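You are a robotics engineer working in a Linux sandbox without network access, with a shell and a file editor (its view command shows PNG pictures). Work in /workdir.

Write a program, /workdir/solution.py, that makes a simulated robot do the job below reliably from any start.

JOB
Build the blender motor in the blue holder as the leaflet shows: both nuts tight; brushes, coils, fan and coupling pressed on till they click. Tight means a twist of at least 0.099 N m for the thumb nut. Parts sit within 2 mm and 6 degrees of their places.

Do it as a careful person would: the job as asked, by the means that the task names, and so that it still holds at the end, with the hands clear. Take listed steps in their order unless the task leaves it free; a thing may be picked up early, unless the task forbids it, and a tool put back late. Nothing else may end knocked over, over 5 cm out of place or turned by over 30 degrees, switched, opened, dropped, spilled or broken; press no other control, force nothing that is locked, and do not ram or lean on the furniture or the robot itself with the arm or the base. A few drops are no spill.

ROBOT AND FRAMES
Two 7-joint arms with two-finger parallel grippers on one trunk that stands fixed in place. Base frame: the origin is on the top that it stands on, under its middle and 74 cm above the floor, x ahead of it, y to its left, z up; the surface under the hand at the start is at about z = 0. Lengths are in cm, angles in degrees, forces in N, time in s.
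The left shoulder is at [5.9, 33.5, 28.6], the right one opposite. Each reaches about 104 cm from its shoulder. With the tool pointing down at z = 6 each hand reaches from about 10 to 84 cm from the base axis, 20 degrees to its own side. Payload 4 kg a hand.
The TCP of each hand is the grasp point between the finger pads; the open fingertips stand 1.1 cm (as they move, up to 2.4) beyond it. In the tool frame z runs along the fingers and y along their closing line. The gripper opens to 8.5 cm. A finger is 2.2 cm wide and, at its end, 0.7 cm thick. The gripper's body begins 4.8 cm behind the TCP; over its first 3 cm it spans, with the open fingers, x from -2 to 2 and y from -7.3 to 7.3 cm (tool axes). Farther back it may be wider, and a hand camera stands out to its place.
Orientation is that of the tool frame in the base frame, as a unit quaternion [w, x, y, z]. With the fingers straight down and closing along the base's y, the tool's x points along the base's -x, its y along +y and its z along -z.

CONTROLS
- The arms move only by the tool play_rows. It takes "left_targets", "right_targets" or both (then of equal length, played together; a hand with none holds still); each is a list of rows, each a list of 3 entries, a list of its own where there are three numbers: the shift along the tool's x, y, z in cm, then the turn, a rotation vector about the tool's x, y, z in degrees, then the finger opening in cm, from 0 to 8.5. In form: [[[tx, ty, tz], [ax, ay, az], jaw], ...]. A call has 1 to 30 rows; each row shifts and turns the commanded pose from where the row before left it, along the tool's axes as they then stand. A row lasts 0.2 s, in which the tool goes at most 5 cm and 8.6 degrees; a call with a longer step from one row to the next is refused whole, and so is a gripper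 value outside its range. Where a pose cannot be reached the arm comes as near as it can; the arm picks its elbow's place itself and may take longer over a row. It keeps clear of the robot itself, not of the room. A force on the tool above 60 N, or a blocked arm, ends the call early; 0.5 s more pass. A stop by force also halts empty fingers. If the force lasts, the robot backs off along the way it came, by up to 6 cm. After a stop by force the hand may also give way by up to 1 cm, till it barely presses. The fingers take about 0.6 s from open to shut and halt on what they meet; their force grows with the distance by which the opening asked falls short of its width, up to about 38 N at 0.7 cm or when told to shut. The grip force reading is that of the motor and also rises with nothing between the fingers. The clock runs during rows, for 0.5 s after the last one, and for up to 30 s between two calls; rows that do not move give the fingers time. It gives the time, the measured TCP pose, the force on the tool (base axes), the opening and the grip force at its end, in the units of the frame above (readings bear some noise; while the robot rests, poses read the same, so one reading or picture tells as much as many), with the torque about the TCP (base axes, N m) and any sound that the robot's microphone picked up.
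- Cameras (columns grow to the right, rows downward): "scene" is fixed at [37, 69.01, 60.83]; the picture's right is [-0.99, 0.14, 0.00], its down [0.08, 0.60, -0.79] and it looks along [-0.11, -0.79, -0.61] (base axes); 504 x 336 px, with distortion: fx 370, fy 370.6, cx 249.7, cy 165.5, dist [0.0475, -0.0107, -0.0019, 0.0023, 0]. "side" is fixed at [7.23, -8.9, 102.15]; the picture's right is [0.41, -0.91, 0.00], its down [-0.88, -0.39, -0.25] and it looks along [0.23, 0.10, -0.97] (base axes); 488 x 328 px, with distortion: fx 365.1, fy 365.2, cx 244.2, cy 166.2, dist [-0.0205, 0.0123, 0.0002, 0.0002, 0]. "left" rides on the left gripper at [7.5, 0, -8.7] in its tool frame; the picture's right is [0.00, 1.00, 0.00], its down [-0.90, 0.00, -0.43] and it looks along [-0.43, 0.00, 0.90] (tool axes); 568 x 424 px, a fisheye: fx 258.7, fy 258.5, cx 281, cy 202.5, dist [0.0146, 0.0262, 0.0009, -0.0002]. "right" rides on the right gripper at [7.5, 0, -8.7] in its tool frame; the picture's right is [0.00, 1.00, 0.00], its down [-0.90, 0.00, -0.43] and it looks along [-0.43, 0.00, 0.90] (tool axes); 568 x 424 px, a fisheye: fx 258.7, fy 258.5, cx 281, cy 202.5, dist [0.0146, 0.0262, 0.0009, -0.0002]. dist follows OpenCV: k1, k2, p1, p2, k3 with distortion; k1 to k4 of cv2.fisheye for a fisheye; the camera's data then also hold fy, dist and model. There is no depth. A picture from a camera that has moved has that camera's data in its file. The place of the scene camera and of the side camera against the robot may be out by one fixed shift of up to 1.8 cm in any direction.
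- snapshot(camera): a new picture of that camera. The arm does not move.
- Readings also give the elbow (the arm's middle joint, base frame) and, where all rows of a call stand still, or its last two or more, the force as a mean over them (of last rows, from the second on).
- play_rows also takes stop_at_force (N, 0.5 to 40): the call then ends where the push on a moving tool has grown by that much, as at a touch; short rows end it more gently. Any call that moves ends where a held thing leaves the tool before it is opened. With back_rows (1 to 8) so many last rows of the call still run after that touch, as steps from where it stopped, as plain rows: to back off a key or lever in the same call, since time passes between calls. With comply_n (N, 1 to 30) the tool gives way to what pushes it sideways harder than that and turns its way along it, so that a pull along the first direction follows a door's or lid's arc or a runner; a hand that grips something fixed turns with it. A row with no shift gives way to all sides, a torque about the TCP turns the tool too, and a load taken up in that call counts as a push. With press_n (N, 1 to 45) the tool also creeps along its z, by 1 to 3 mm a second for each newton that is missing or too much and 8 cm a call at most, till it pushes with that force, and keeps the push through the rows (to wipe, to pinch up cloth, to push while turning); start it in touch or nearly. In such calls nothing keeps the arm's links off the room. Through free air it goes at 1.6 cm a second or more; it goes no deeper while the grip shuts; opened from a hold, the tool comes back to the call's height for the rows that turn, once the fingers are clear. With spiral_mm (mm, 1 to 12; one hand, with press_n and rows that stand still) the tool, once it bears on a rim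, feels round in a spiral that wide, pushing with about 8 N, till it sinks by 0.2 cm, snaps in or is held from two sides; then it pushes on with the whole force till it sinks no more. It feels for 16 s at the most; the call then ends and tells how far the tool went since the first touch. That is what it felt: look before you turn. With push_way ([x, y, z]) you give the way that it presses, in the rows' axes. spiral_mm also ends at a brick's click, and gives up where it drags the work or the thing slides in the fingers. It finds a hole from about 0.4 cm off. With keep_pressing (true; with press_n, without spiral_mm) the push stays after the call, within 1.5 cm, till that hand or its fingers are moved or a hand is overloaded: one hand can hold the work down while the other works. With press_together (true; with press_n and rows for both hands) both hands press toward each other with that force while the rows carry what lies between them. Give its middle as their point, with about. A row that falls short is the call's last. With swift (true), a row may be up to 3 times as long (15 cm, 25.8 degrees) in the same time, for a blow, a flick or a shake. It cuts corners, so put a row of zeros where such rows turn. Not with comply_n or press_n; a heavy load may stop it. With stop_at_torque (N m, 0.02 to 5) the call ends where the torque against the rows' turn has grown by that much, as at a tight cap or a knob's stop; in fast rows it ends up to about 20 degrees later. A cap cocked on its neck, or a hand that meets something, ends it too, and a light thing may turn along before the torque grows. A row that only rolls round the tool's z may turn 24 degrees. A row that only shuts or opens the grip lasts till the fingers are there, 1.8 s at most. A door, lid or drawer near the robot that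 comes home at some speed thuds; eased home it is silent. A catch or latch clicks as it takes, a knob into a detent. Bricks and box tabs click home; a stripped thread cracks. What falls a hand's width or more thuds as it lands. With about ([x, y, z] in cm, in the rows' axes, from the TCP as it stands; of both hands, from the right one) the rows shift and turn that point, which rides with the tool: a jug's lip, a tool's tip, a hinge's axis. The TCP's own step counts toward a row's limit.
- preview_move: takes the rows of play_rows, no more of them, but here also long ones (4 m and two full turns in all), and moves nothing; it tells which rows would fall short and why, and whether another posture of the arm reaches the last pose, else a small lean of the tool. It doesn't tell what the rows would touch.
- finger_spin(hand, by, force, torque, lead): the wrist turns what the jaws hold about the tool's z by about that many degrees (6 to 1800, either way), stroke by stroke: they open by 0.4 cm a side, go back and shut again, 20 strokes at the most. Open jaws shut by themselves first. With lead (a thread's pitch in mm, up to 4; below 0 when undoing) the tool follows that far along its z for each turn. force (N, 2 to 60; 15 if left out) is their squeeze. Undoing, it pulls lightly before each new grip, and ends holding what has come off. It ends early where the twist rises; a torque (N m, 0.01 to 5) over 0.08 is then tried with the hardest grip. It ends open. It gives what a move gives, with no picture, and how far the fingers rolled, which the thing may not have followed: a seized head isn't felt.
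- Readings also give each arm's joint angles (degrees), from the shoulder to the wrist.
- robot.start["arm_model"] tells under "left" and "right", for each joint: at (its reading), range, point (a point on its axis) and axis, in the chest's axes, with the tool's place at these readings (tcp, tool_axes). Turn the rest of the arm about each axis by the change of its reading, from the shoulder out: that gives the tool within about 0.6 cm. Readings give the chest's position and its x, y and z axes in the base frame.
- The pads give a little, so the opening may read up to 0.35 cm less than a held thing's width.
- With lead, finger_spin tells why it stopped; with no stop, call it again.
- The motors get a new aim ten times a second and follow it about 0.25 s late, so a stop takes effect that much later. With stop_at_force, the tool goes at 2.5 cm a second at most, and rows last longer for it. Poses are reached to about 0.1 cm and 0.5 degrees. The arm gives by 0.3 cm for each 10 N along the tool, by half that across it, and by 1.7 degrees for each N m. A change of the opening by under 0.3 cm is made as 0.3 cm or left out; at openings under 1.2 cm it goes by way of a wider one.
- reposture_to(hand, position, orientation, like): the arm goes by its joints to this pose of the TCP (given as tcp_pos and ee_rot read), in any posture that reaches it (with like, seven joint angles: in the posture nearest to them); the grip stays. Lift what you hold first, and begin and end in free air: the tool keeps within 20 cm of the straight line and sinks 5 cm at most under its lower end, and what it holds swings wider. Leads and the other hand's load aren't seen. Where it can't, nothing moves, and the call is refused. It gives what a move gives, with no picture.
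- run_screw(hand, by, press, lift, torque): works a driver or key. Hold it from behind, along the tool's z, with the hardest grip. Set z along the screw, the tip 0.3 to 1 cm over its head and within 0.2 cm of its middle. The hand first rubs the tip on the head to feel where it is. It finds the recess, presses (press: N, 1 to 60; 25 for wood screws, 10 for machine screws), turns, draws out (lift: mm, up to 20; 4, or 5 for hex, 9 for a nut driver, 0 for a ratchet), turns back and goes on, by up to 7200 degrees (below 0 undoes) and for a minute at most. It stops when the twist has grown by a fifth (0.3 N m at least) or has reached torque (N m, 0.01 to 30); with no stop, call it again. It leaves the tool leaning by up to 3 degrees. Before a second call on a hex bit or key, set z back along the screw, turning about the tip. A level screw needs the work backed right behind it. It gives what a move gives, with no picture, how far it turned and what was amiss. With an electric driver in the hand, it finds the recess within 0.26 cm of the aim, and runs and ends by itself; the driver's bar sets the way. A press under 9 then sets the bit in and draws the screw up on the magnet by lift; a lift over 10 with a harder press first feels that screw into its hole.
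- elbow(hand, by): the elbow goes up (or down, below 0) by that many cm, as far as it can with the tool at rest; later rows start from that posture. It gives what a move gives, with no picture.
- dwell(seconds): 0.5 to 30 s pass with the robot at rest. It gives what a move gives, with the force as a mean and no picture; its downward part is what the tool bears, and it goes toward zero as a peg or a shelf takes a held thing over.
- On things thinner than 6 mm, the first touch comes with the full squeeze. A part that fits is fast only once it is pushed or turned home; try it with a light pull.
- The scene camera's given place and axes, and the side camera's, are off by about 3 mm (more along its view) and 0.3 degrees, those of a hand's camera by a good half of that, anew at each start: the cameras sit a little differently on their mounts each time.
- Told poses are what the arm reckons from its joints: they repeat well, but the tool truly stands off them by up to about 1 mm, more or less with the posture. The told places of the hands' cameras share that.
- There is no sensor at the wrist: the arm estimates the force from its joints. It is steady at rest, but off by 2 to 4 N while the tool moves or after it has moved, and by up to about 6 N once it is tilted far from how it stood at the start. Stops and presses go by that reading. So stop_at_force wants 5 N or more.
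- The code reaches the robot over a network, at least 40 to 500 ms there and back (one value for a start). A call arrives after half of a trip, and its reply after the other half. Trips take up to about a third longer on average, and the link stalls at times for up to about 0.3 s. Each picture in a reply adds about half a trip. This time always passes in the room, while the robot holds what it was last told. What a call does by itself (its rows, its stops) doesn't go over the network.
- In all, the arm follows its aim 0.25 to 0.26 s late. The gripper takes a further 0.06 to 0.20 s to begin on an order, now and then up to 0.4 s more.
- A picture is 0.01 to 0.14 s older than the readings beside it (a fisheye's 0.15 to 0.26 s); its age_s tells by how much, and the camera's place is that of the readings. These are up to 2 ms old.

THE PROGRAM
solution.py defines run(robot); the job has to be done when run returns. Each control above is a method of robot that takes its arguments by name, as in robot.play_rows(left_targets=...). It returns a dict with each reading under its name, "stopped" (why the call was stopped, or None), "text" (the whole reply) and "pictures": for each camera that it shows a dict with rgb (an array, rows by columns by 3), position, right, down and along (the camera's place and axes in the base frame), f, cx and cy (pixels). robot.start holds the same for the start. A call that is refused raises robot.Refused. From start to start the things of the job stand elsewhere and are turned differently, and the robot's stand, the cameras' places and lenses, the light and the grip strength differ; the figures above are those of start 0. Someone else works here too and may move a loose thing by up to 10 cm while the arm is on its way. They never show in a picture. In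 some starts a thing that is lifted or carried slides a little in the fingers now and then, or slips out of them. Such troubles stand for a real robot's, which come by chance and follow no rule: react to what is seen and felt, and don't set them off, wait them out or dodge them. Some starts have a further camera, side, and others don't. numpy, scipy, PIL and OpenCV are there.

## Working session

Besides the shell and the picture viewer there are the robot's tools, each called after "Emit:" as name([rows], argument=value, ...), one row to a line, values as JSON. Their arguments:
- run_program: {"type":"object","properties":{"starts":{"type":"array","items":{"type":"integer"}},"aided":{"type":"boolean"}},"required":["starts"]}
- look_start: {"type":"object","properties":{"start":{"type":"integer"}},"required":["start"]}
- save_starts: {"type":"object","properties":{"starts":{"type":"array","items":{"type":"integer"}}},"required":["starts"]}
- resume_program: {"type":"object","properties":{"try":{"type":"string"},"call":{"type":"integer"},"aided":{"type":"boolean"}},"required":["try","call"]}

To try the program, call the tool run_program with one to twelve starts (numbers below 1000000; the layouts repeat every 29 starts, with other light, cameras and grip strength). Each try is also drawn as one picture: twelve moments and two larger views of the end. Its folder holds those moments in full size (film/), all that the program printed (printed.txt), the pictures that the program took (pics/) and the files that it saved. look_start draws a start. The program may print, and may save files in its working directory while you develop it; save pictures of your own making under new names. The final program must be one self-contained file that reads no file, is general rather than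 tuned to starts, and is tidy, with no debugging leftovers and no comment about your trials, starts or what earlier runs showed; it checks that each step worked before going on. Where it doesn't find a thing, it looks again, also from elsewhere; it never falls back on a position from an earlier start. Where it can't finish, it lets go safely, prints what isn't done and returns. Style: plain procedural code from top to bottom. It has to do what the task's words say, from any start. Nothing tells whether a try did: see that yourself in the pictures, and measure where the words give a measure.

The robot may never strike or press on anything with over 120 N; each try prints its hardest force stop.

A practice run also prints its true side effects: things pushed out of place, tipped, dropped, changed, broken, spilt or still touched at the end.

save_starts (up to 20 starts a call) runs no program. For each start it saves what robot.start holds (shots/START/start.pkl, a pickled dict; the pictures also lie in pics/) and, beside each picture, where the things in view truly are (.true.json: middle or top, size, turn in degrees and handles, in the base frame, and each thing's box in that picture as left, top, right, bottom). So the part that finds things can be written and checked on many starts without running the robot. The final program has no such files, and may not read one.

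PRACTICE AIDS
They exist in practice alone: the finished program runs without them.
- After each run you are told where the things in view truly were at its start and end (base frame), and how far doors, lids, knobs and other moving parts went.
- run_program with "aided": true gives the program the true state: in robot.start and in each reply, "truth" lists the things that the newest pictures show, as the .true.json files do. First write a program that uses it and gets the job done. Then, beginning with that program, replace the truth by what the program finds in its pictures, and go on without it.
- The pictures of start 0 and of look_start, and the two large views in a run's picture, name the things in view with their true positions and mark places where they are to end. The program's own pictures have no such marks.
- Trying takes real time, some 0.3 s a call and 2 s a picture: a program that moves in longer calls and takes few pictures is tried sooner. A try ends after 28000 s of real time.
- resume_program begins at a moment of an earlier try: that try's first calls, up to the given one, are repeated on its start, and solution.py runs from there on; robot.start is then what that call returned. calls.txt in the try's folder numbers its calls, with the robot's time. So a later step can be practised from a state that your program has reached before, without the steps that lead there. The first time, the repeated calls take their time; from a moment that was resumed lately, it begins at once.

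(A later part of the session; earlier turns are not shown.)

```bash
cd /workdir/dev; cat m1_geom.py m2_shapes.py m3_parts.py
```

```text
"""Builds the blender motor in the blue holder, in the order of the leaflet.

Lengths are in cm, angles in degrees, poses are 4 x 4 matrices in the base frame.
"""
from collections import Counter
from contextlib import suppress
from functools import lru_cache
from itertools import product

import cv2
import numpy as np
from scipy.ndimage import maximum_filter, maximum_filter1d, minimum_filter
from scipy.spatial.transform import Rotation

# ---------------------------------------------------------------- poses and cameras

X, Y, Z = np.eye(3)


def frame(position=(0, 0, 0), axes=np.eye(3)):
    pose = np.eye(4)
    pose[:3, :3], pose[:3, 3] = axes, position
    return pose


def turn(axis, degrees):
    return frame(axes=Rotation.from_rotvec(np.radians(degrees) * np.asarray(axis, float)).as_matrix())


def shift(x=0.0, y=0.0, z=0.0):
    return frame((x, y, z))


def inverse(pose):
    return frame(-pose[:3, :3].T @ pose[:3, 3], pose[:3, :3].T)


def apply(pose, points):
    return np.asarray(points) @ pose[:3, :3].T + pose[:3, 3]


def unit(vectors):
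    return vectors / (np.linalg.norm(vectors, axis=-1, keepdims=True) + 1e-12)


def wrap(degrees, period=360):
    return (degrees + period / 2) % period - period / 2


def heading(vector):
    return np.degrees(np.arctan2(vector[1], vector[0]))


def angle(a, b):
    return np.degrees(np.arccos(np.clip(a @ b, -1, 1)))


def rotation_between(a, b):
    """The rotation vector, in degrees and in a's axes, that turns pose a into pose b."""
    return np.degrees(Rotation.from_matrix(a[:3, :3].T @ b[:3, :3]).as_rotvec())


def distance(a, b):
    return np.linalg.norm(a[:3, 3] - b[:3, 3])


def camera_pose(picture):
    axes = np.array([picture['right'], picture['down'], picture['along']], float).T
    return frame(picture['position'], Rotation.from_matrix(axes).as_matrix())


def project(view, points):
    """Pixels of base-frame points in a hand camera's picture."""
    local = apply(inverse(view['pose']), points)
    off_axis = np.hypot(local[..., 0], local[..., 1]) + 1e-9
    t = np.minimum(np.arctan2(off_axis, local[..., 2]), 1.6)
    k = view['dist']
    scale = t * np.polyval([k[3], k[2], k[1], k[0], 1], t ** 2) / off_axis
    return local[..., :2] * scale[..., None] * view['focal'] + view['centre']


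def rays(view, pixels):
    """The base-frame directions in which pixels look."""
    local, t, k = (pixels - view['centre']) / view['focal'], np.linspace(0, 1.6, 200), view['dist']
    radius = np.linalg.norm(local, axis=-1, keepdims=True)
    t = np.interp(radius, t * np.polyval([k[3], k[2], k[1], k[0], 1], t ** 2), t)
    return np.concatenate([unit(local) * np.sin(t), np.cos(t)], -1) @ view['pose'][:3, :3].T


def sample(image, pixels):
    """The image's values at fractional pixels."""
    flat = pixels.reshape(-1, 2).astype(np.float32)
    grid = np.concatenate([flat, np.zeros((-len(flat) % 256 + 256, 2), np.float32)]).reshape(-1, 256, 2)
    values = cv2.remap(image, grid, None, cv2.INTER_CUBIC, borderMode=cv2.BORDER_REPLICATE)
    return values.reshape((-1,) + image.shape[2:])[:len(flat)].reshape(pixels.shape[:-1] + image.shape[2:])


# ---------------------------------------------------------------- shapes
# A shape is a set of upright prisms with rounded-rectangle outlines. Prisms of HOLE are cut out of the others.
# A prism that is not sharp only stands in for something rounder: its edges are not looked for in pictures.

HOLE, DARK, BRASS, COPPER, RED, ORANGE, BROWN, IRON, STEEL, WHITE, CREAM, BLUE, SKY, MAT = range(14)


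def box(half_x, half_y, bottom, top, material, x=0.0, y=0.0, yaw=0.0, radius=0.0, sharp=True):
    return [[x, y, half_x, half_y, radius, bottom, top, np.radians(yaw), material, sharp]]


def disc(radius, bottom, top, material, x=0.0, y=0.0, sharp=True):
    return box(radius, radius, bottom, top, material, x, y, 0.0, radius, sharp)


def both(prisms):
    """The prisms and their twins half a turn round the z axis."""
    return prisms + [[-p[0], -p[1]] + p[2:] for p in prisms]


def prism_depths(prisms, points):
    """Signed distances of points from each prism."""
    x, y, half_x, half_y, radius, bottom, top, yaw = prisms[:, :8].T
    points = np.asarray(points, np.float32)
    dx, dy = points[..., 0, None] - x, points[..., 1, None] - y
    if yaw.any():
        dx, dy = dx * np.cos(yaw) + dy * np.sin(yaw), dy * np.cos(yaw) - dx * np.sin(yaw)
    dx, dy = np.abs(dx) - (half_x - radius), np.abs(dy) - (half_y - radius)
    side = np.sqrt(np.maximum(dx, 0) ** 2 + np.maximum(dy, 0) ** 2) + np.minimum(np.maximum(dx, dy), 0) - radius
    dz = np.abs(points[..., 2, None] - (bottom + top) / 2) - (top - bottom) / 2
    return np.sqrt(np.maximum(side, 0) ** 2 + np.maximum(dz, 0) ** 2) + np.minimum(np.maximum(side, dz), 0)


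def gap(shape, points):
    """Signed distance of points, in the shape's own frame, from its surface."""
    result = prism_depths(shape['solids'], points).min(-1)
    if len(shape['holes']):
        result = np.maximum(result, -prism_depths(shape['holes'], points).min(-1))
    return result


def material_at(shape, points, slack=0.0):
    """The material at points; where prisms overlap the last one counts."""
    within = prism_depths(shape['solids'], points) < slack
    last = within.shape[-1] - 1 - within[..., ::-1].argmax(-1)
    return np.where(gap(shape, points) < slack, shape['solids'][last, 8], HOLE).astype(int)


def outline(prism, spacing, fewest=6):
    """Points round a prism's outline, their outward normals, and which of them lie on a bend."""
    x, y, half_x, half_y, radius, _, _, yaw = prism[:8]
    corners = np.array([[1, 1], [-1, 1], [-1, -1], [1, -1], [1, 1]]) * [half_x - radius, half_y - radius]
    points, angles, bends = [], [], []
    for k in range(4):
        count = max(fewest, int(radius * np.pi / 2 / spacing + 0.5)) if radius else 1
        arc = (k + (np.arange(count) + 0.5) / count) * np.pi / 2
        points.append(corners[k] + radius * np.stack([np.cos(arc), np.sin(arc)], 1))
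        count_side = int(np.ceil(np.linalg.norm(corners[k + 1] - corners[k]) / spacing - 1e-3))
        side = np.full(count_side, (k + 1) * np.pi / 2)
        along = (np.arange(count_side)[:, None] + 0.5) / max(count_side, 1)
        points.append(corners[k] + along * (corners[k + 1] - corners[k]) + radius * np.stack([np.cos(side), np.sin(side)], 1))
        angles += [arc, side]
        bends += [np.full(count, np.pi / 4 / count if radius else np.pi), np.zeros(count_side)]
    points, angles = np.concatenate(points), np.concatenate(angles) + yaw
    points = apply(shift(x, y) @ turn(Z, np.degrees(yaw)), np.column_stack([points, np.zeros(len(points))]))
    return points, np.stack([np.cos(angles), np.sin(angles), 0 * angles], 1), np.concatenate(bends)


def faces(shape, prism, spacing):
    """Points spread evenly over the bare faces of one of a shape's prisms: rows of point, normal and material."""
    x, y, half_x, half_y, _, bottom, top, yaw = prism[:8]
    across, along, up = (np.linspace(low, high, 2 * int((high - low) / spacing + 0.6) + 1)[1::2]
                         for low, high in ((-half_x, half_x), (-half_y, half_y), (bottom, top)))
    grid = apply(shift(x, y) @ turn(Z, np.degrees(yaw)), np.stack(np.meshgrid(across, along, [0]), -1).reshape(-1, 3))
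    grid = grid[prism_depths(prism[None], grid + Z * (bottom + top) / 2)[:, 0] < 0]
    rim, outward, _ = outline(prism, spacing, 1)
    points = np.concatenate([grid + top * Z, grid + bottom * Z] + [rim + z * Z for z in up])
    normals = np.concatenate([0 * grid + Z, 0 * grid - Z] + [outward] * len(up)) * (-1 if prism[8] == HOLE else 1)
    material = material_at(shape, points - 0.02 * normals)
    keep = (gap(shape, points + 0.02 * normals) > 0) & (material != HOLE) & ((material == prism[8]) | (prism[8] == HOLE))
    return np.column_stack([points, normals, material])[keep]


def make_shape(prisms, spacing=0.12):
    """A shape with points along its edges: rows of point, tangent, normal, and how far off profile it may be seen."""
    prisms = np.array(prisms, np.float32)
    shape = {'solids': prisms[prisms[:, 8] != HOLE], 'holes': prisms[prisms[:, 8] == HOLE]}
    edges, skin = [], []
    for number, prism in enumerate(prisms.astype(float)):
        points, normals, bends = outline(prism, spacing)
        bottom, top = prism[5:7]
        rounded = bends < 1
        for z in np.unique(prisms[:, 5:7][(prisms[:, 5:7] >= bottom) & (prisms[:, 5:7] <= top)]) if prism[8] == HOLE else (bottom, top):
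            rim, out = points[rounded] + z * Z, normals[rounded]
            around = np.stack([material_at(shape, rim + 0.02 * (a * out + b * Z)) for a, b in ((1, 1), (1, -1), (-1, -1), (-1, 1))], 1)
            filled = (around > 0).sum(1)
            seam = (filled > 1) & (filled < 4) & (around.max(1) != np.where(around > 0, around, 99).min(1))
            keep = ((filled == 1) | seam) & bool(prism[9])
            edges.append(np.column_stack([rim, np.cross(Z, out), out, np.tile([1.0, number], (len(rim), 1))])[keep])
            skin.append(rim[filled == 1])
        if prism[8] == HOLE:
            continue
        count = max(1, int((top - bottom) / spacing))
        for z in bottom + (top - bottom) * (np.arange(count) + 0.5) / count:
            wall = points + z * Z
            bare = (gap(shape, wall + 0.03 * normals) > 0.015) & (gap(shape, wall - 0.03 * normals) < 0)
            keep = bare & (bends > 0) & bool(prism[9])
            edges.append(np.column_stack([wall, np.tile(Z, (len(wall), 1)), normals, np.sin(np.minimum(bends, np.pi / 2)), np.full(len(wall), number)])[keep])
            skin.append(wall[bare & (bends > 0)])
    shape['edges'], shape['skin'] = np.concatenate(edges), np.concatenate(skin)
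    shape['faces'] = np.concatenate([faces(shape, prism, 1.5 * spacing) for prism in prisms.astype(float)])
    shape['rims'] = [np.concatenate([outline(prism, 8 * spacing, 3)[0] + z * Z for z in prism[5:7]]) for prism in shape['solids'].astype(float)]
    low, high = shape['skin'].min(0), shape['skin'].max(0)
    shape['middle'], shape['half'] = (low + high) / 2, (high - low) / 2
    shape['reach'] = np.linalg.norm(shape['skin'] - shape['middle'], axis=1).max()
    return shape


STUD = 2.25         # the studs stand this far either side of the motor's axis, along its x
SLOT = 1.85         # the brushes' slots, along its y
SOCKET = 2.15       # the coils' holes, along its y


def bore(radius, x=0.0, y=0.0, bottom=-1.0):
    return disc(radius, bottom, 20, HOLE, x, y)


def tray(material):
    """A tray with walls that lean outward."""
    prisms = box(10.98, 10.41, 0, 0.4, material)
    for out, half, bottom, top, sharp in ((11.0, 0.25, 0.3, 1.5, False), (11.17, 0.36, 1.5, 1.62, True)):
        prisms += both(box(half, out - 0.57 + half, bottom, top, material, x=out, sharp=sharp)
                       + box(out + half, half, bottom, top, material, y=out - 0.57, sharp=sharp))
    return prisms


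SHAPES = {
    'holder': make_shape(box(6.12, 3.76, 0, 0.6, STEEL) + box(4.57, 3.77, 0, 1.1, BLUE, radius=0.3)
                         + disc(2.39, 0.7, 1.1, STEEL) + both(disc(0.63, 0.7, 1.1, STEEL, STUD))
                         + disc(1.38, 1.0, 1.65, STEEL, sharp=False) + disc(1.09, 1.1, 9, HOLE, sharp=False)
                         + both(disc(0.24, 1.0, 9.0, IRON, STUD) + disc(0.255, 9.0, 9.75, WHITE, STUD)), 0.15),
    'stand': make_shape(box(10.44, 2.2, 0, 1.9, CREAM, radius=0.25) + bore(0.43, bottom=0.7)
                        + sum((box(0.28, 0.43, 1.2, 9, HOLE, -x) + bore(0.27, x, bottom=1.2) for x in (4.77, 8.75)), []), 0.2),
    'blue tray': make_shape(tray(SKY), 0.4),
    'white tray': make_shape(tray(WHITE) + disc(1.92, 0.3, 1.1, STEEL, 5, -4.75, sharp=False), 0.4),
    'leaflet': make_shape(box(21, 14.85, -0.4, 0, CREAM), 0.8),
    'backdrop': make_shape(box(110, 40, 0, 26, WHITE, y=63) + box(110, 35, 0, 42, WHITE, y=68), 3.0),
    'trunk': make_shape(disc(4.8, 0, 4.2, WHITE) + disc(3.0, 4, 12, DARK) + box(9.8, 2.6, 7.4, 10.1, DARK, -1.2, radius=2)
                        + box(6, 2, 10, 45, DARK, -4, radius=2) + disc(5.2, 0, 34, WHITE, 6, 33) + disc(5.2, 0, 34, WHITE, 6, -33), 0.8),
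    'bearing': make_shape(disc(1.05, 0, 0.75, STEEL) + disc(0.9, 0, 0.75, RED) + disc(0.6, 0, 0.75, STEEL) + bore(0.43)),
    'long spacer': make_shape(disc(0.57, 0, 2.0, DARK) + bore(0.28)),
    'short spacer': make_shape(disc(0.56, 0, 1.0, WHITE) + bore(0.28)),
    'stator': make_shape(disc(2.8, 0.8, 3.4, IRON) + both(box(3, 1, -1, 9, HOLE, y=3.31) + bore(0.28, STUD)) + bore(1.51)
                         + both(box(1.15, 0.35, 0, 4.2, COPPER, y=1.92, radius=0.2, sharp=False))),
    'rotor': make_shape(disc(0.4, 0, 9.85, STEEL) + disc(0.29, 9, 12, STEEL) + disc(1.2, 1.6, 5.9, COPPER, sharp=False)
                        + disc(1.43, 2.4, 5.12, IRON) + disc(0.79, 5.9, 7.68, BRASS)),
    'plate': make_shape(disc(2.85, 0, 0.4, BROWN) + bore(0.97) + both(bore(0.28, STUD) + box(0.28, 0.43, -1, 9, HOLE, y=SLOT))),
    'brush': make_shape(box(0.255, 0.4, 0, 0.6, DARK) + box(0.6, 0.8, 0.5, 0.83, DARK) + box(0.6, 0.73, 0.83, 1.58, BRASS)
                        + both(box(0.3, 0.06, 0.9, 1.45, DARK, y=0.78, sharp=False))),
    'bridge': make_shape(both(disc(0.64, 0, 1.9, STEEL, STUD)) + box(STUD, 0.64, 1.4, 1.9, STEEL) + box(0.8, 2.8, 1.4, 1.9, STEEL)
                         + disc(1.6, 1.4, 1.9, STEEL) + disc(1.38, 1.4, 2.3, STEEL, sharp=False) + disc(1.09, 1.9, 9, HOLE, sharp=False)
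                         + bore(0.48) + both(bore(0.28, STUD) + bore(0.27, y=SOCKET))),
    'nut': make_shape(disc(0.45, 0, 0.4, BRASS, sharp=False) + disc(0.66, 0.3, 1.4, BRASS) + bore(0.25)),
    'coil': make_shape(disc(0.25, 0.03, 0.6, DARK) + disc(0.61, 0.49, 0.79, DARK) + disc(0.61, 1.84, 2.08, DARK) + disc(0.6, 0.79, 1.84, COPPER)),
    'fan': make_shape(disc(2.2, 0, 0.1, DARK) + disc(0.68, 0, 1.0, DARK) + bore(0.32)
                      + sum((box(2.2, 0.05, 0, 0.98, DARK, yaw=yaw) for yaw in range(0, 180, 30)), [])),
    'coupling': make_shape(disc(1.0, 0, 1.05, ORANGE) + disc(0.85, 0.5, 1.83, ORANGE, sharp=False) + disc(0.32, -1, 1.0, HOLE)),
}

# What stands in each fixture, and where.
CONTENTS = {
    'leaflet': [],
    'blue tray': [(kind, 6.45 * column, 6.15 * row, 0.4)
                  for row, kinds in zip((-1, 0, 1), [('bearing', 'long spacer', 'short spacer')] * 2 + [('nut', 'nut', 'coupling')])
                  for column, kind in zip((-1, 0, 1), kinds)],
    'white tray': [('stator', -5, -4.75, 0.4), ('plate', 5, -4.75, 1.1), ('bridge', -5, 4.75, 0.4), ('fan', 5, 4.75, 0.4)],
    'stand': [('rotor', 0, 0, 0.7)],
    'holder': [],
}
# The leaflet's steps: each part, its place in the holder's frame, and how far above that it is let go or begins to bind.
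STEPS = [('bearing', (0, 0, 1.1), 0.4), ('long spacer', (STUD, 0, 1.1), 0.6), ('long spacer', (-STUD, 0, 1.1), 0.6), ('stator', (0, 0, 2.3), 0),
         ('short spacer', (STUD, 0, 5.7), 0), ('short spacer', (-STUD, 0, 5.7), 0), ('rotor', (0, 0, 0.8), 0), ('plate', (0, 0, 6.7), 0),
         ('brush', (0, SLOT, 6.6), 0.05), ('brush', (0, -SLOT, 6.6), 0.05), ('bridge', (0, 0, 7.1), 0), ('bearing', (0, 0, 9.0), 0.2),
         ('nut', (STUD, 0, 9.0), 0.5), ('nut', (-STUD, 0, 9.0), 0.5), ('coil', (0, SOCKET, 8.5), 0.05), ('coil', (0, -SOCKET, 8.5), 0.05),
         ('fan', (0, 0, 10.88), 0.2), ('coupling', (0, 0, 11.9), 0.55)]
CLICKING = ('brush', 'coil', 'fan', 'coupling')
BROAD = ('stator', 'plate', 'bridge', 'fan')       # the parts on which another can lie
TOPS = {'plate': 0.4, 'bridge': 1.9}       # the heights of their flat tops
TWO_FOLD = ('stator', 'plate', 'brush', 'bridge')
EITHER_WAY_UP = ('bearing', 'long spacer', 'short spacer', 'stator', 'plate')
ATTITUDES = [np.eye(4), turn(Y, 90), turn(X, 90), turn(X, 180)]       # the ways in which a part can lie
BULKY = ('trunk', 'leaflet', 'backdrop')
LEANING = shift(z=0.5) @ turn(X, 60) @ shift(y=14.85)       # the leaflet, from the middle of its lower edge

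# The gripper is drawn in the plane in which its fingers move: the shape's x, y, z are the tool's y, z, x.
GRIPPER_AXES = frame(axes=np.array([Y, Z, X]).T)


def fingertips(opening):
    """How far the fingertips stand beyond the TCP."""
    return np.sqrt(5.85 ** 2 - (opening / 2 - 0.5) ** 2) - 3.43


def link(a, b, half_width, half_depth):
    (x, y), span = np.add(a, b) / 2, np.subtract(b, a)
    return box(np.hypot(*span) / 2 + half_width, half_width, -half_depth, half_depth, DARK, x, y, heading(span), half_width)


@lru_cache(None)
def gripper(opening):
    """The shape of the hand at an opening."""
    face, tip = opening / 2, fingertips(opening)
    bend = np.arcsin((face - 0.5) / 5.85)
    elbow = np.array([3.06, -8.4]) + 3.2 * np.array([np.cos(0.6 - bend), np.sin(0.6 - bend)])
    prisms = []
    for side in np.array([[1, 1], [-1, 1]]):
        inner, outer = side * [face + 0.85, tip - 4.45], side * [face + 2.56, tip - 5.1]
        for half, short in ((1.1, 0.3), (0.97, 0.1), (0.78, 0)):
            prisms += box(0.34, 1.75, -half, half, WHITE, side[0] * (face + 0.34), tip - short - 1.75)
        prisms += box(0.32, 2.0, -0.72, 0.72, DARK, side[0] * (face + 1.0), tip - 2.6)
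        prisms += link(inner, outer, 0.65, 1.4) + link(side * [1.27, -7.75], inner, 0.62, 1.95) + link(outer, side * elbow, 0.65, 1.4)
    for half, front, back, low, high in ((3.6, -4.8, -8, -1.6, 1.6), (6.6, -6.5, -9.8, -2, 2), (3.9, -7.8, -14, -3.8, 3.8),
                                         (2.0, -8.3, -12.3, -6.1, 10.1), (4.6, -13.8, -18.5, -4.6, 8.4)):
        prisms += box(half, (front - back) / 2, low, high, DARK, y=(front + back) / 2, radius=0.5)
    return make_shape(prisms, 0.3)


def pads(opening):
    """The finger pads in detail, as the hand's camera sees them: the shape's x, y, z are the tool's z, x, y."""
    prisms, tip = [], fingertips(opening)
    for side in (1, -1):
        rubber, backing, knuckle = (sorted(side * (opening / 2 + np.array(layer))) for layer in ((0, 0.165), (0.165, 0.65), (0.3, 2.5)))
        for layer, material in ((rubber, DARK), (backing, WHITE)):
            prisms += box(1.0, 1.1, *layer, material, tip - 1.0, radius=0.5) + box(1.2, 1.1, *layer, material, tip - 2.54)
        prisms += box(1.5, 1.05, *knuckle, DARK, tip - 5.0, -0.3, sharp=False)
    return make_shape(prisms)
```

```bash
cd /workdir/dev; cat m4_fit.py m5_arm.py
```

```text
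# ---------------------------------------------------------------- fitting a shape's edges to pictures

GAMMA = 2.2


def middle(thing):
    return apply(thing['pose'], thing['shape']['middle'])


def hidden(points, eye, things):
    """Which points lie behind one of the things, seen from eye."""
    result = np.zeros(len(points), bool)
    ways, lengths = unit(eye - points), np.linalg.norm(eye - points, axis=1)
    for thing in things:
        if thing.get('kind') == 'backdrop':
            continue
        shape, offset, to_local = thing['shape'], middle(thing) - points, inverse(thing['pose'])
        along = np.maximum((offset * ways).sum(1), 0)
        index = np.flatnonzero(~result & (np.linalg.norm(offset - along[:, None] * ways, axis=1) < shape['reach']))
        gone, end = np.maximum(along - shape['reach'], 0.06), np.minimum(along + shape['reach'], lengths - 3)
        while len(index):
            room = gap(shape, apply(to_local, points[index] + gone[index, None] * ways[index]))
            result[index] = room < -0.012
            gone[index] += np.maximum(room, np.minimum(0.06 + 0.15 * gone[index], 0.25))
            index = index[~result[index] & (gone[index] < end[index])]
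    return result


def in_picture(view, points):
    pixels = project(view, points)
    height, width = view['image'].shape[:2]
    inside = (pixels > 4).all(-1) & (pixels < [width - 5, height - 5]).all(-1)
    return inside & (np.linalg.norm(pixels - view['centre'], axis=-1) < 1.05 * view['focal'][0])


def visible_edges(shape, pose, view, others):
    """The shape's edge points that the view shows."""
    eye = view['pose'][:3, 3]
    edges = shape['edges']
    facing = (unit(apply(inverse(pose), eye) - edges[:, :3]) * edges[:, 6:9]).sum(1)
    edges = edges[np.abs(facing) <= edges[:, 9]]
    points = apply(pose, edges[:, :3])
    keep = in_picture(view, points) & (np.abs((unit(eye - points) * (edges[:, 3:6] @ pose[:3, :3].T)).sum(1)) < 0.95)
    keep[keep] = ~hidden(points[keep], eye, [{'shape': shape, 'pose': pose}] + others + view['hand'])
    return edges[keep]


def edge_profiles(view, points, tangents, reach):
    """Pixels and normals of edge points, and how steeply the picture changes across them, every half pixel."""
    pixels = project(view, points)
    along = unit(project(view, points + 0.02 * tangents) - pixels)
    across = along[:, ::-1] * [1, -1]
    offsets = np.arange(-reach - 1, reach + 1.01, 0.5)[:, None, None] * across[:, None, None]
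    lines = pixels[:, None, None] + offsets + np.array([[-0.8], [0], [0.8]]) * along[:, None, None]
    light = (np.maximum(sample(view['image'], lines), 0) ** GAMMA).mean(2)
    steepness = np.linalg.norm(light[:, 2:] - light[:, :-2], axis=-1)
    return pixels, across, steepness / (GAMMA * (light.mean((1, 2))[:, None] + 0.01) ** (1 - 1 / GAMMA))


def nearest_steps(profiles):
    """For each profile the offset in pixels of its likeliest step, and how clear that is."""
    before, here, after = profiles[:, :-2], profiles[:, 1:-1], profiles[:, 2:]
    offsets = (np.arange(here.shape[1]) - here.shape[1] // 2) / 2
    merit = np.where((here >= before) & (here > after), np.sqrt(here) * np.exp(-(offsets / offsets[-1]) ** 2), 0)
    pick = np.arange(len(profiles)), merit.argmax(1)
    bend = np.minimum(before[pick] - 2 * here[pick] + after[pick], -1e-6)
    offsets = offsets[pick[1]] + np.clip(0.25 * (before[pick] - after[pick]) / bend, -0.25, 0.25)
    return offsets, (merit[pick] > 0) * here[pick] ** 2 / (here[pick] ** 2 + 0.025 ** 2)


def best_trial(slopes, profiles, slack):
    """Of many small moves, the one that puts most edge points on steps."""
    stride, centre = len(slopes) // 500 + 1, profiles.shape[1] // 2
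    slopes, profiles = slopes[::stride], profiles[::stride]
    peaks = np.pad((profiles / (maximum_filter1d(profiles, 7) + 0.025)) ** 2, ((0, 0), (1, 1)))
    random, step = np.random.default_rng(0), np.zeros((1, 6))
    for spread in (1.3, 0.5, 0.2):
        trials = np.concatenate([step, np.repeat(step, 1500 // len(step), 0) + spread * slack * random.normal(size=(1500, 6))])
        columns = np.clip(np.rint(2 * trials @ slopes.T).astype(int) + centre + 1, 0, 2 * centre + 2)
        scores = peaks[np.arange(len(peaks)), columns].mean(1) - 0.004 * ((trials / slack) ** 2).sum(1)
        step = trials[np.argsort(-scores)[:10]]
    return step[0]


def fit(shape, pose, views, slack, others=(), reach=8, axes=np.eye(3)):
    """Moves the shape till its edges lie on those in the views. Returns the pose and the share of edges that match.

    slack tells how far it is expected to be off, along the given axes and then round them; reach is the same in pixels.
    """
    slack = np.concatenate([slack[:3], np.radians(slack[3:])]) + 1e-5
    pivot, start, total = apply(pose, shape['middle']), pose, np.zeros(6)
    for stage, reach in enumerate((reach, 2, 1.5, 1.5)):
        if stage < 2:
            seen = [(view, visible_edges(shape, pose, view, list(others))) for view in views]
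            seen = [(view, edges) for view, edges in seen if len(edges) > 8]
            if not seen:
                return start, 0.0
        slopes, profiles = [], []
        for view, edges in seen:
            points = apply(pose, edges[:, :3])
            pixels, across, profile = edge_profiles(view, points, edges[:, 3:6] @ pose[:3, :3].T, reach)
            gradient = np.stack([((project(view, points + 1e-3 * axis) - pixels) * across).sum(1) for axis in axes.T], 1) * 1e3
            slopes.append(np.hstack([gradient, np.cross((points - pivot) @ axes, gradient)]))
            profiles.append(profile)
        slopes, profiles = np.concatenate(slopes), np.concatenate(profiles)
        if stage == 0:
            step = best_trial(slopes, profiles, slack)
        else:
            (offsets, clear), step = nearest_steps(profiles), np.zeros(6)
            for scale in reach * np.array([0.6, 0.4, 0.3, 0.3]):
                weighted = slopes.T * clear / (1 + ((offsets - slopes @ step) / scale) ** 2) ** 2
                step = np.linalg.solve(weighted @ slopes + np.diag(slack ** -2), weighted @ offsets - total / slack ** 2)
        total += step
        pose = frame(pivot + axes @ total[:3]) @ turn(axes @ total[3:], np.degrees(1)) @ frame(-pivot) @ start
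    return pose, np.mean(clear * np.exp(-((offsets - slopes @ step) / 0.8) ** 2))


# ---------------------------------------------------------------- the arms' geometry

HANDS = ('left', 'right')
OTHER = {'left': 'right', 'right': 'left'}
SIDE = {'left': 1, 'right': -1}
SIGNS = {'left': np.array([-1, 1, 1, 1, 1, 1, 1]), 'right': np.array([1, 1, -1, 1, -1, 1, -1])}
LOWEST, HIGHEST = np.array([-175, 2, -175, 2, -175, 2, -175]), np.array([175, 126, 175, 145, 175, 117, 175])
UPPER_ARM, FOREARM, HAND = 42.08, 31.44, 30.95
SWIVELS = np.arange(-65, 66, 10)
READY = np.array([0, 15, 0, 55, 0, 100, 0])         # the hand high over the bench
PARKED = np.array([-75, 15, 0, 55, 0, 100, 0])      # the same, turned aside
DOWN = turn(Y, 180)

# What the program knows: the robot, its last reading, the things on the bench, and for each hand the pose and
# opening last asked for, its camera's correction and what it holds.
world = {}


class Trouble(Exception):
    """Something did not work, but may at another try."""


class Stuck(Exception):
    """The job cannot go on."""


def shoulder(hand):
    return np.array([6, 33 * SIDE[hand], 28.58])


def euler_zyz(axes):
    return np.degrees([np.arctan2(axes[:, 1, 2], axes[:, 0, 2]), np.arccos(np.clip(axes[:, 2, 2], -1, 1)),
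                       np.arctan2(axes[:, 2, 1], -axes[:, 2, 0])]).T


def postures(hand, pose):
    """Joint angles that reach the pose, one set for each swivel of the elbow. The shoulder and the wrist always bend the same way."""
    to_wrist = pose[:3, 3] - HAND * pose[:3, 2] - shoulder(hand)
    span, line = np.linalg.norm(to_wrist), unit(to_wrist)
    if not 25.3 < span < 72.6:
        return None
    up, swivels = unit(Z - line[2] * line), np.radians(SWIVELS)[:, None]
    along = (span ** 2 + UPPER_ARM ** 2 - FOREARM ** 2) / (2 * span)
    elbows = along * line + np.sqrt(UPPER_ARM ** 2 - along ** 2) * (np.cos(swivels) * up + np.sin(swivels) * np.cross(line, up))
    upper, fore = unit(elbows), unit(to_wrist - elbows)
    hinge = unit(np.cross(upper, fore))
    first = euler_zyz(np.stack([np.cross(hinge, upper), hinge, upper], 2))
    last = euler_zyz(np.stack([np.cross(hinge, fore), hinge, fore], 1) @ pose[:3, :3] * [-1, -1, 1])
    return np.column_stack([first, np.degrees(np.arccos((upper * fore).sum(1))), last]) * SIGNS[hand]


def best_posture(hand, poses):
    """The strain of the easiest posture that passes through all the poses, and its joint angles at each; or infinity and None."""
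    options = [postures(hand, pose) for pose in poses]
    if any(option is None for option in options):
        return np.inf, None
    options = np.array(options)
    margin = np.minimum(options - LOWEST, HIGHEST - options)
    strain = ((np.maximum(30 - margin, 0) / 20) ** 2).sum(2) + ((options[..., [0, 2, 4, 6]] / [170, 170, 140, 300]) ** 2).sum(2)
    strain = strain.max(0) + (SWIVELS / 50) ** 2
    strain[(margin.min((0, 2)) < 3) | (np.abs(np.diff(options, axis=0)) > 60).any((0, 2))] = np.inf
    return strain.min(), options[:, strain.argmin()] if strain.min() < np.inf else None


def arm_at(hand, joints):
    """The elbow, the wrist and the tool's pose at these joint angles."""
    joints = joints * SIGNS[hand]
    upper = Rotation.from_euler('ZYZ', joints[:3], degrees=True).as_matrix()
    fore = upper @ turn(Y, joints[3])[:3, :3]
    axes = fore @ Rotation.from_euler('ZYZ', joints[4:], degrees=True).as_matrix() * [-1, -1, 1]
    elbow = shoulder(hand) + UPPER_ARM * upper[:, 2]
    wrist = elbow + FOREARM * fore[:, 2]
    return elbow, wrist, frame(wrist + HAND * axes[:, 2], axes)


# ---------------------------------------------------------------- keeping clear

def new_thing(kind, pose):
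    return {'kind': kind, 'shape': SHAPES[kind], 'pose': pose}


def hand_at(pose, opening):
    return {'shape': gripper(round(opening, 1)), 'pose': pose @ GRIPPER_AXES}


def standing(*but):
    """The things that are not in a hand."""
    left_out = list(but) + list(world['held'].values())
    return [thing for thing in world['things'] if not any(thing is other for other in left_out)]


def loose(*but):
    """The parts that are neither in a hand nor in the motor."""
    return [thing for thing in standing(*but) if thing['kind'] in GRIPS and 'place' not in thing]


def forget(part):
    """Notes that a part is no longer where it was."""
    log('forget', part['kind'], middle(part))  #dbg
    world['things'] = [thing for thing in world['things'] if thing is not part]
    world['lost'].append(part)
    world['inspected'] = [spot for spot in world['inspected'] if np.linalg.norm(spot - middle(part)) > 3]


def lowest(body):
    return (body['shape']['skin'] @ body['pose'][2, :3]).min() + body['pose'][2, 3]


def separation(one, other):
    return gap(other['shape'], apply(inverse(other['pose']) @ one['pose'], one['shape']['skin'])).min()


def clearance(body, things, enough=1.5):
    """How far a body is from the bench and the things, as far as that is under enough."""
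    least = min(enough, lowest(body))
    for thing in things:
        if gap(body['shape'], apply(inverse(body['pose']), middle(thing))) < thing['shape']['reach'] + least:
            for one, other in ((body, thing), (thing, body)):
                points = apply(inverse(other['pose']) @ one['pose'], one['shape']['skin'])
                points = points[(np.abs(points - other['shape']['middle']) < other['shape']['half'] + max(least, 0)).all(1)]
                least = gap(other['shape'], points).min(initial=least)
        if least < -0.3:
            break
    return least


def arm_clearance(hand, joints):
    """How far the forearm and the wrist are from the bench, from what stands on it and from the other arm, once that is parked."""
    elbow, wrist, pose = arm_at(hand, joints)
    points = np.concatenate([np.linspace(elbow, wrist, 8), np.linspace(wrist, apply(pose, -18 * Z), 4)])
    gaps = [gap(thing['shape'], apply(inverse(thing['pose']), points)).min() for thing in standing() if thing['kind'] in BULKY]
    other = np.linspace(shoulder(OTHER[hand]), arm_at(OTHER[hand], PARKED)[0], 12)
    return min(gaps + [points[:, 2].min() - 3, np.linalg.norm(points[:, None] - other, axis=2).min() - 6]) - 5


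def carried_clearance(hand, pose, enough):
    """The clearance of the hand and its load at a pose."""
    least, load = clearance(hand_at(pose, opening(hand)), standing(), enough), world['held'][hand]
    return least if load is None else clearance({'shape': load['shape'], 'pose': pose @ load['in hand']}, standing(), least)


# ---------------------------------------------------------------- moving

def tool(hand):
    reading = world['reading']
    return frame(reading[hand + '_tcp_pos'], Rotation.from_quat(np.roll(reading[hand + '_ee_rot'], -1)).as_matrix())


def opening(hand):
    return min(max(world['reading'][hand + '_gripper_width'], 0.0), 8.5)


def act(control, **arguments):
    """Calls one of the robot's controls, and keeps track of what the hands hold."""
    reply = world['reading'] = getattr(world['robot'], control)(**arguments)
    log_act(control, arguments, reply)  #dbg
    world['clicks'] += sum(str(reply.get('heard')).count(sound) for sound in ('snap', 'click'))
    for hand, load in world['held'].items():
        if load is not None:
            load['pose'] = tool(hand) @ load['in hand']
            if opening(hand) < load['width'] - 0.55:
                world['held'][hand], world['aim'][hand] = None, tool(hand)
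                forget(load)
                raise Trouble('the %s slipped out' % load['kind'])
    return reply


def play(hand, steps, **options):
    """Plays rows of shift and turn with the opening last asked for."""
    rows = [[list(map(float, move)), list(map(float, spin)), float(world['jaw'][hand])] for move, spin in steps]
    return act('play_rows', **{hand + '_targets': rows}, **options)


def still(count):
    return [((0, 0, 0), (0, 0, 0))] * count


def set_jaw(hand, width):
    world['jaw'][hand] = min(width, 8.5)
    play(hand, still(2))


def glide(hand, goal, step=2.5, **options):
    """Moves the tool to goal in a straight line. Returns whether it got there without a stop."""
    start = world['aim'][hand]
    way, spin = goal[:3, 3] - start[:3, 3], rotation_between(start, goal)
    count = int(max(np.linalg.norm(way) / step, np.linalg.norm(spin) / 7)) + 1
    steps = [(way @ (start @ turn(spin, k / count))[:3, :3] / count, spin / count) for k in range(count)] + still(1)
    stopped = any(play(hand, steps[first:first + 30], **options)['stopped'] for first in range(0, len(steps), 30))
    arrived = not stopped and distance(tool(hand), goal) < 0.5 and np.linalg.norm(rotation_between(tool(hand), goal)) < 3
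    world['aim'][hand] = goal if arrived else tool(hand)
    return arrived


def swing(hand, joints, goal):
    """Takes the arm straight to the joint angles of a goal, in stages. Returns whether it got there."""
    start = np.array(world['reading'][hand + '_joint angles'])
    stages = np.linspace(start, joints, int(np.abs(joints - start).max() / 50) + 2)[1:]
    for like, pose in zip(stages, [arm_at(hand, stage)[2] for stage in stages[:-1]] + [goal]):
        quaternion = np.roll(Rotation.from_matrix(pose[:3, :3]).as_quat(), 1)
        try:
            reply = act('reposture_to', hand=hand, position=pose[:3, 3].tolist(), orientation=quaternion.tolist(), like=like.tolist())
        except world['robot'].Refused as refusal:
            log('refused', refusal, start, like, joints)  #dbg
            return False
        astray = reply['stopped'] or distance(tool(hand), pose) > 0.5
        world['aim'][hand] = tool(hand) if astray else pose
        if astray:
            return False
    return True


def raised(hand, pose, height, way=Z):
    """The pose lifted along a way to a height, and drawn toward the middle of the arm's range if it is out of reach there."""
    lifted = frame(way / way[2] * max(height - pose[2, 3], 0)) @ pose
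    outward = (lifted[:3, 3] - HAND * lifted[:3, 2] - shoulder(hand)) * [1, 1, 0]
    inward = unit(outward) * (1 if np.linalg.norm(outward) < 35 else -1)
    options = [frame(inward * amount) @ lifted for amount in range(0, 30, 2)]
    return min(options, key=lambda option: min(best_posture(hand, [option])[0], 99) + 0.3 * distance(option, lifted))


def line_is_clear(hand, start, goal, margin, at_first):
    """Whether the hand and its load keep a margin along a line. It may grow to that from a smaller one."""
    way, count = goal[:3, 3] - start[:3, 3], int(distance(start, goal) / 0.7)
    return all(carried_clearance(hand, frame(way * k / count) @ start, margin + 0.1) > min(margin, at_first + 0.04 * k) for k in range(1, count + 1))


def way_up(hand, pose, height):
    """A pose at a height to which the hand has a clear, straight way from this pose, or None."""
    for at_first in (0.2, carried_clearance(hand, pose, 0.3) - 0.2):
        for way in (Z, Z - 2 * pose[:3, 2], Z + 0.6 * X, Z + 0.6 * Y, Z - 0.6 * Y, Z - 0.6 * X):
            lifted = raised(hand, pose, height, way)
            if line_is_clear(hand, pose, lifted, 0.2, at_first):
                return lifted
    return None


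def draw_back(hand, way, least):
    """Moves the tool along a way, by least or more, till the hand and its load are well clear of everything."""
    poses = [frame(way * length) @ world['aim'][hand] for length in np.arange(least, 14)]
    goal, at_first = poses[0], clearance(hand_at(world['aim'][hand], opening(hand)), standing(), 0)
    for pose in poses:
        if clearance(hand_at(pose, opening(hand)), standing()) < at_first - 0.2:
            break
        if carried_clearance(hand, pose, 0.7) > 0.6:
            goal = pose
            break
    glide(hand, goal, 1.5)


def swing_is_clear(hand, start, goal):
    """Whether the arm can go straight from one set of joint angles to another with room to spare."""
    return all(arm_clearance(hand, joints) > 1 and carried_clearance(hand, arm_at(hand, joints)[2], 2.5) > 2
               for joints in np.linspace(start, goal, int(np.abs(goal - start).max() / 4) + 3))


def cross_bench(hand, poses):
    """Takes the tool over everything to the first pose, in a posture that also suits the others."""
    for height in (0, 9, 14, 20, 28, 36, 44, 52):
        here, there = way_up(hand, world['aim'][hand], height), way_up(hand, poses[0], height)
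        if here is None or there is None:
            continue
        now, nearby = np.array(world['reading'][hand + '_joint angles']), postures(hand, here)
        if nearby is not None and height:
            now = nearby[np.abs(nearby - now).max(1).argmin()]
        strain, joints = best_posture(hand, [there] + poses)
        if joints is None:
            strain, joints = best_posture(hand, [there])
        if joints is not None and swing_is_clear(hand, now, joints[0]):
            if distance(here, world['aim'][hand]) > 0.1:
                glide(hand, here, 4.0)
            if swing(hand, joints[0], there) and (distance(there, poses[0]) < 0.1 or glide(hand, poses[0], 4.0)):
                return
    raise Trouble('the %s hand found no way' % hand)


def parked(hand):
    return distance(tool(hand), arm_at(hand, PARKED)[2]) < 3


def park(hand):
    if not parked(hand):
        cross_bench(hand, [arm_at(hand, READY)[2]])
        swing(hand, PARKED, arm_at(hand, PARKED)[2])


def travel(hand, poses):
    """Gets the other arm out of the way and takes this one's tool to the first pose."""
    world['errand'] = hand, poses[-1]
    park(OTHER[hand])
    if parked(hand):
        swing(hand, READY, arm_at(hand, READY)[2])
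    cross_bench(hand, poses)


# ---------------------------------------------------------------- looking

def look(hand):
    """A view from the hand's camera."""
    reply = world['robot'].snapshot(camera=hand)
    LAST_TRUTH[0] = reply.get('truth', [])  #dbg
    picture = reply['pictures'][hand]
    view = {'image': picture['rgb'].astype(np.float32) / 255, 'pose': tool(hand) @ world['mount'][hand],
            'focal': np.array([picture['f'], picture['fy']]), 'centre': np.array([picture['cx'], picture['cy']]),
            'dist': picture['dist'], 'tool': tool(hand), 'opening': opening(hand), 'hand': [hand_at(tool(hand), opening(hand))]}
    view['unblocked'] = unblocked(view, [thing for thing in standing() if thing['kind'] == 'leaflet'])
    log_view(hand, view)  #dbg
    return view


def calibrate(hand, views):
    """Finds from the finger pads in its pictures how far the camera sits off its told place, and puts the views right."""
    offsets = []
    for view in views:
        told, bare = view['tool'] @ inverse(GRIPPER_AXES), {**view, 'hand': []}
        trials = [fit(pads(view['opening']), frame(depth * view['pose'][:3, 2]) @ told, [bare], [0.14] * 3 + [0] * 3, reach=12) for depth in (-0.3, 0, 0.3)]
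        seen, quality = max(trials, key=lambda trial: trial[1])
        offsets.append((told - seen)[:3, 3] @ view['tool'][:3, :3])
        log('calibrate', hand, offsets[-1], quality)  #dbg
    world['mount'][hand] = frame(np.median(offsets, 0)) @ world['mount'][hand]
    for view in views:
        view['pose'] = view['tool'] @ world['mount'][hand]
```

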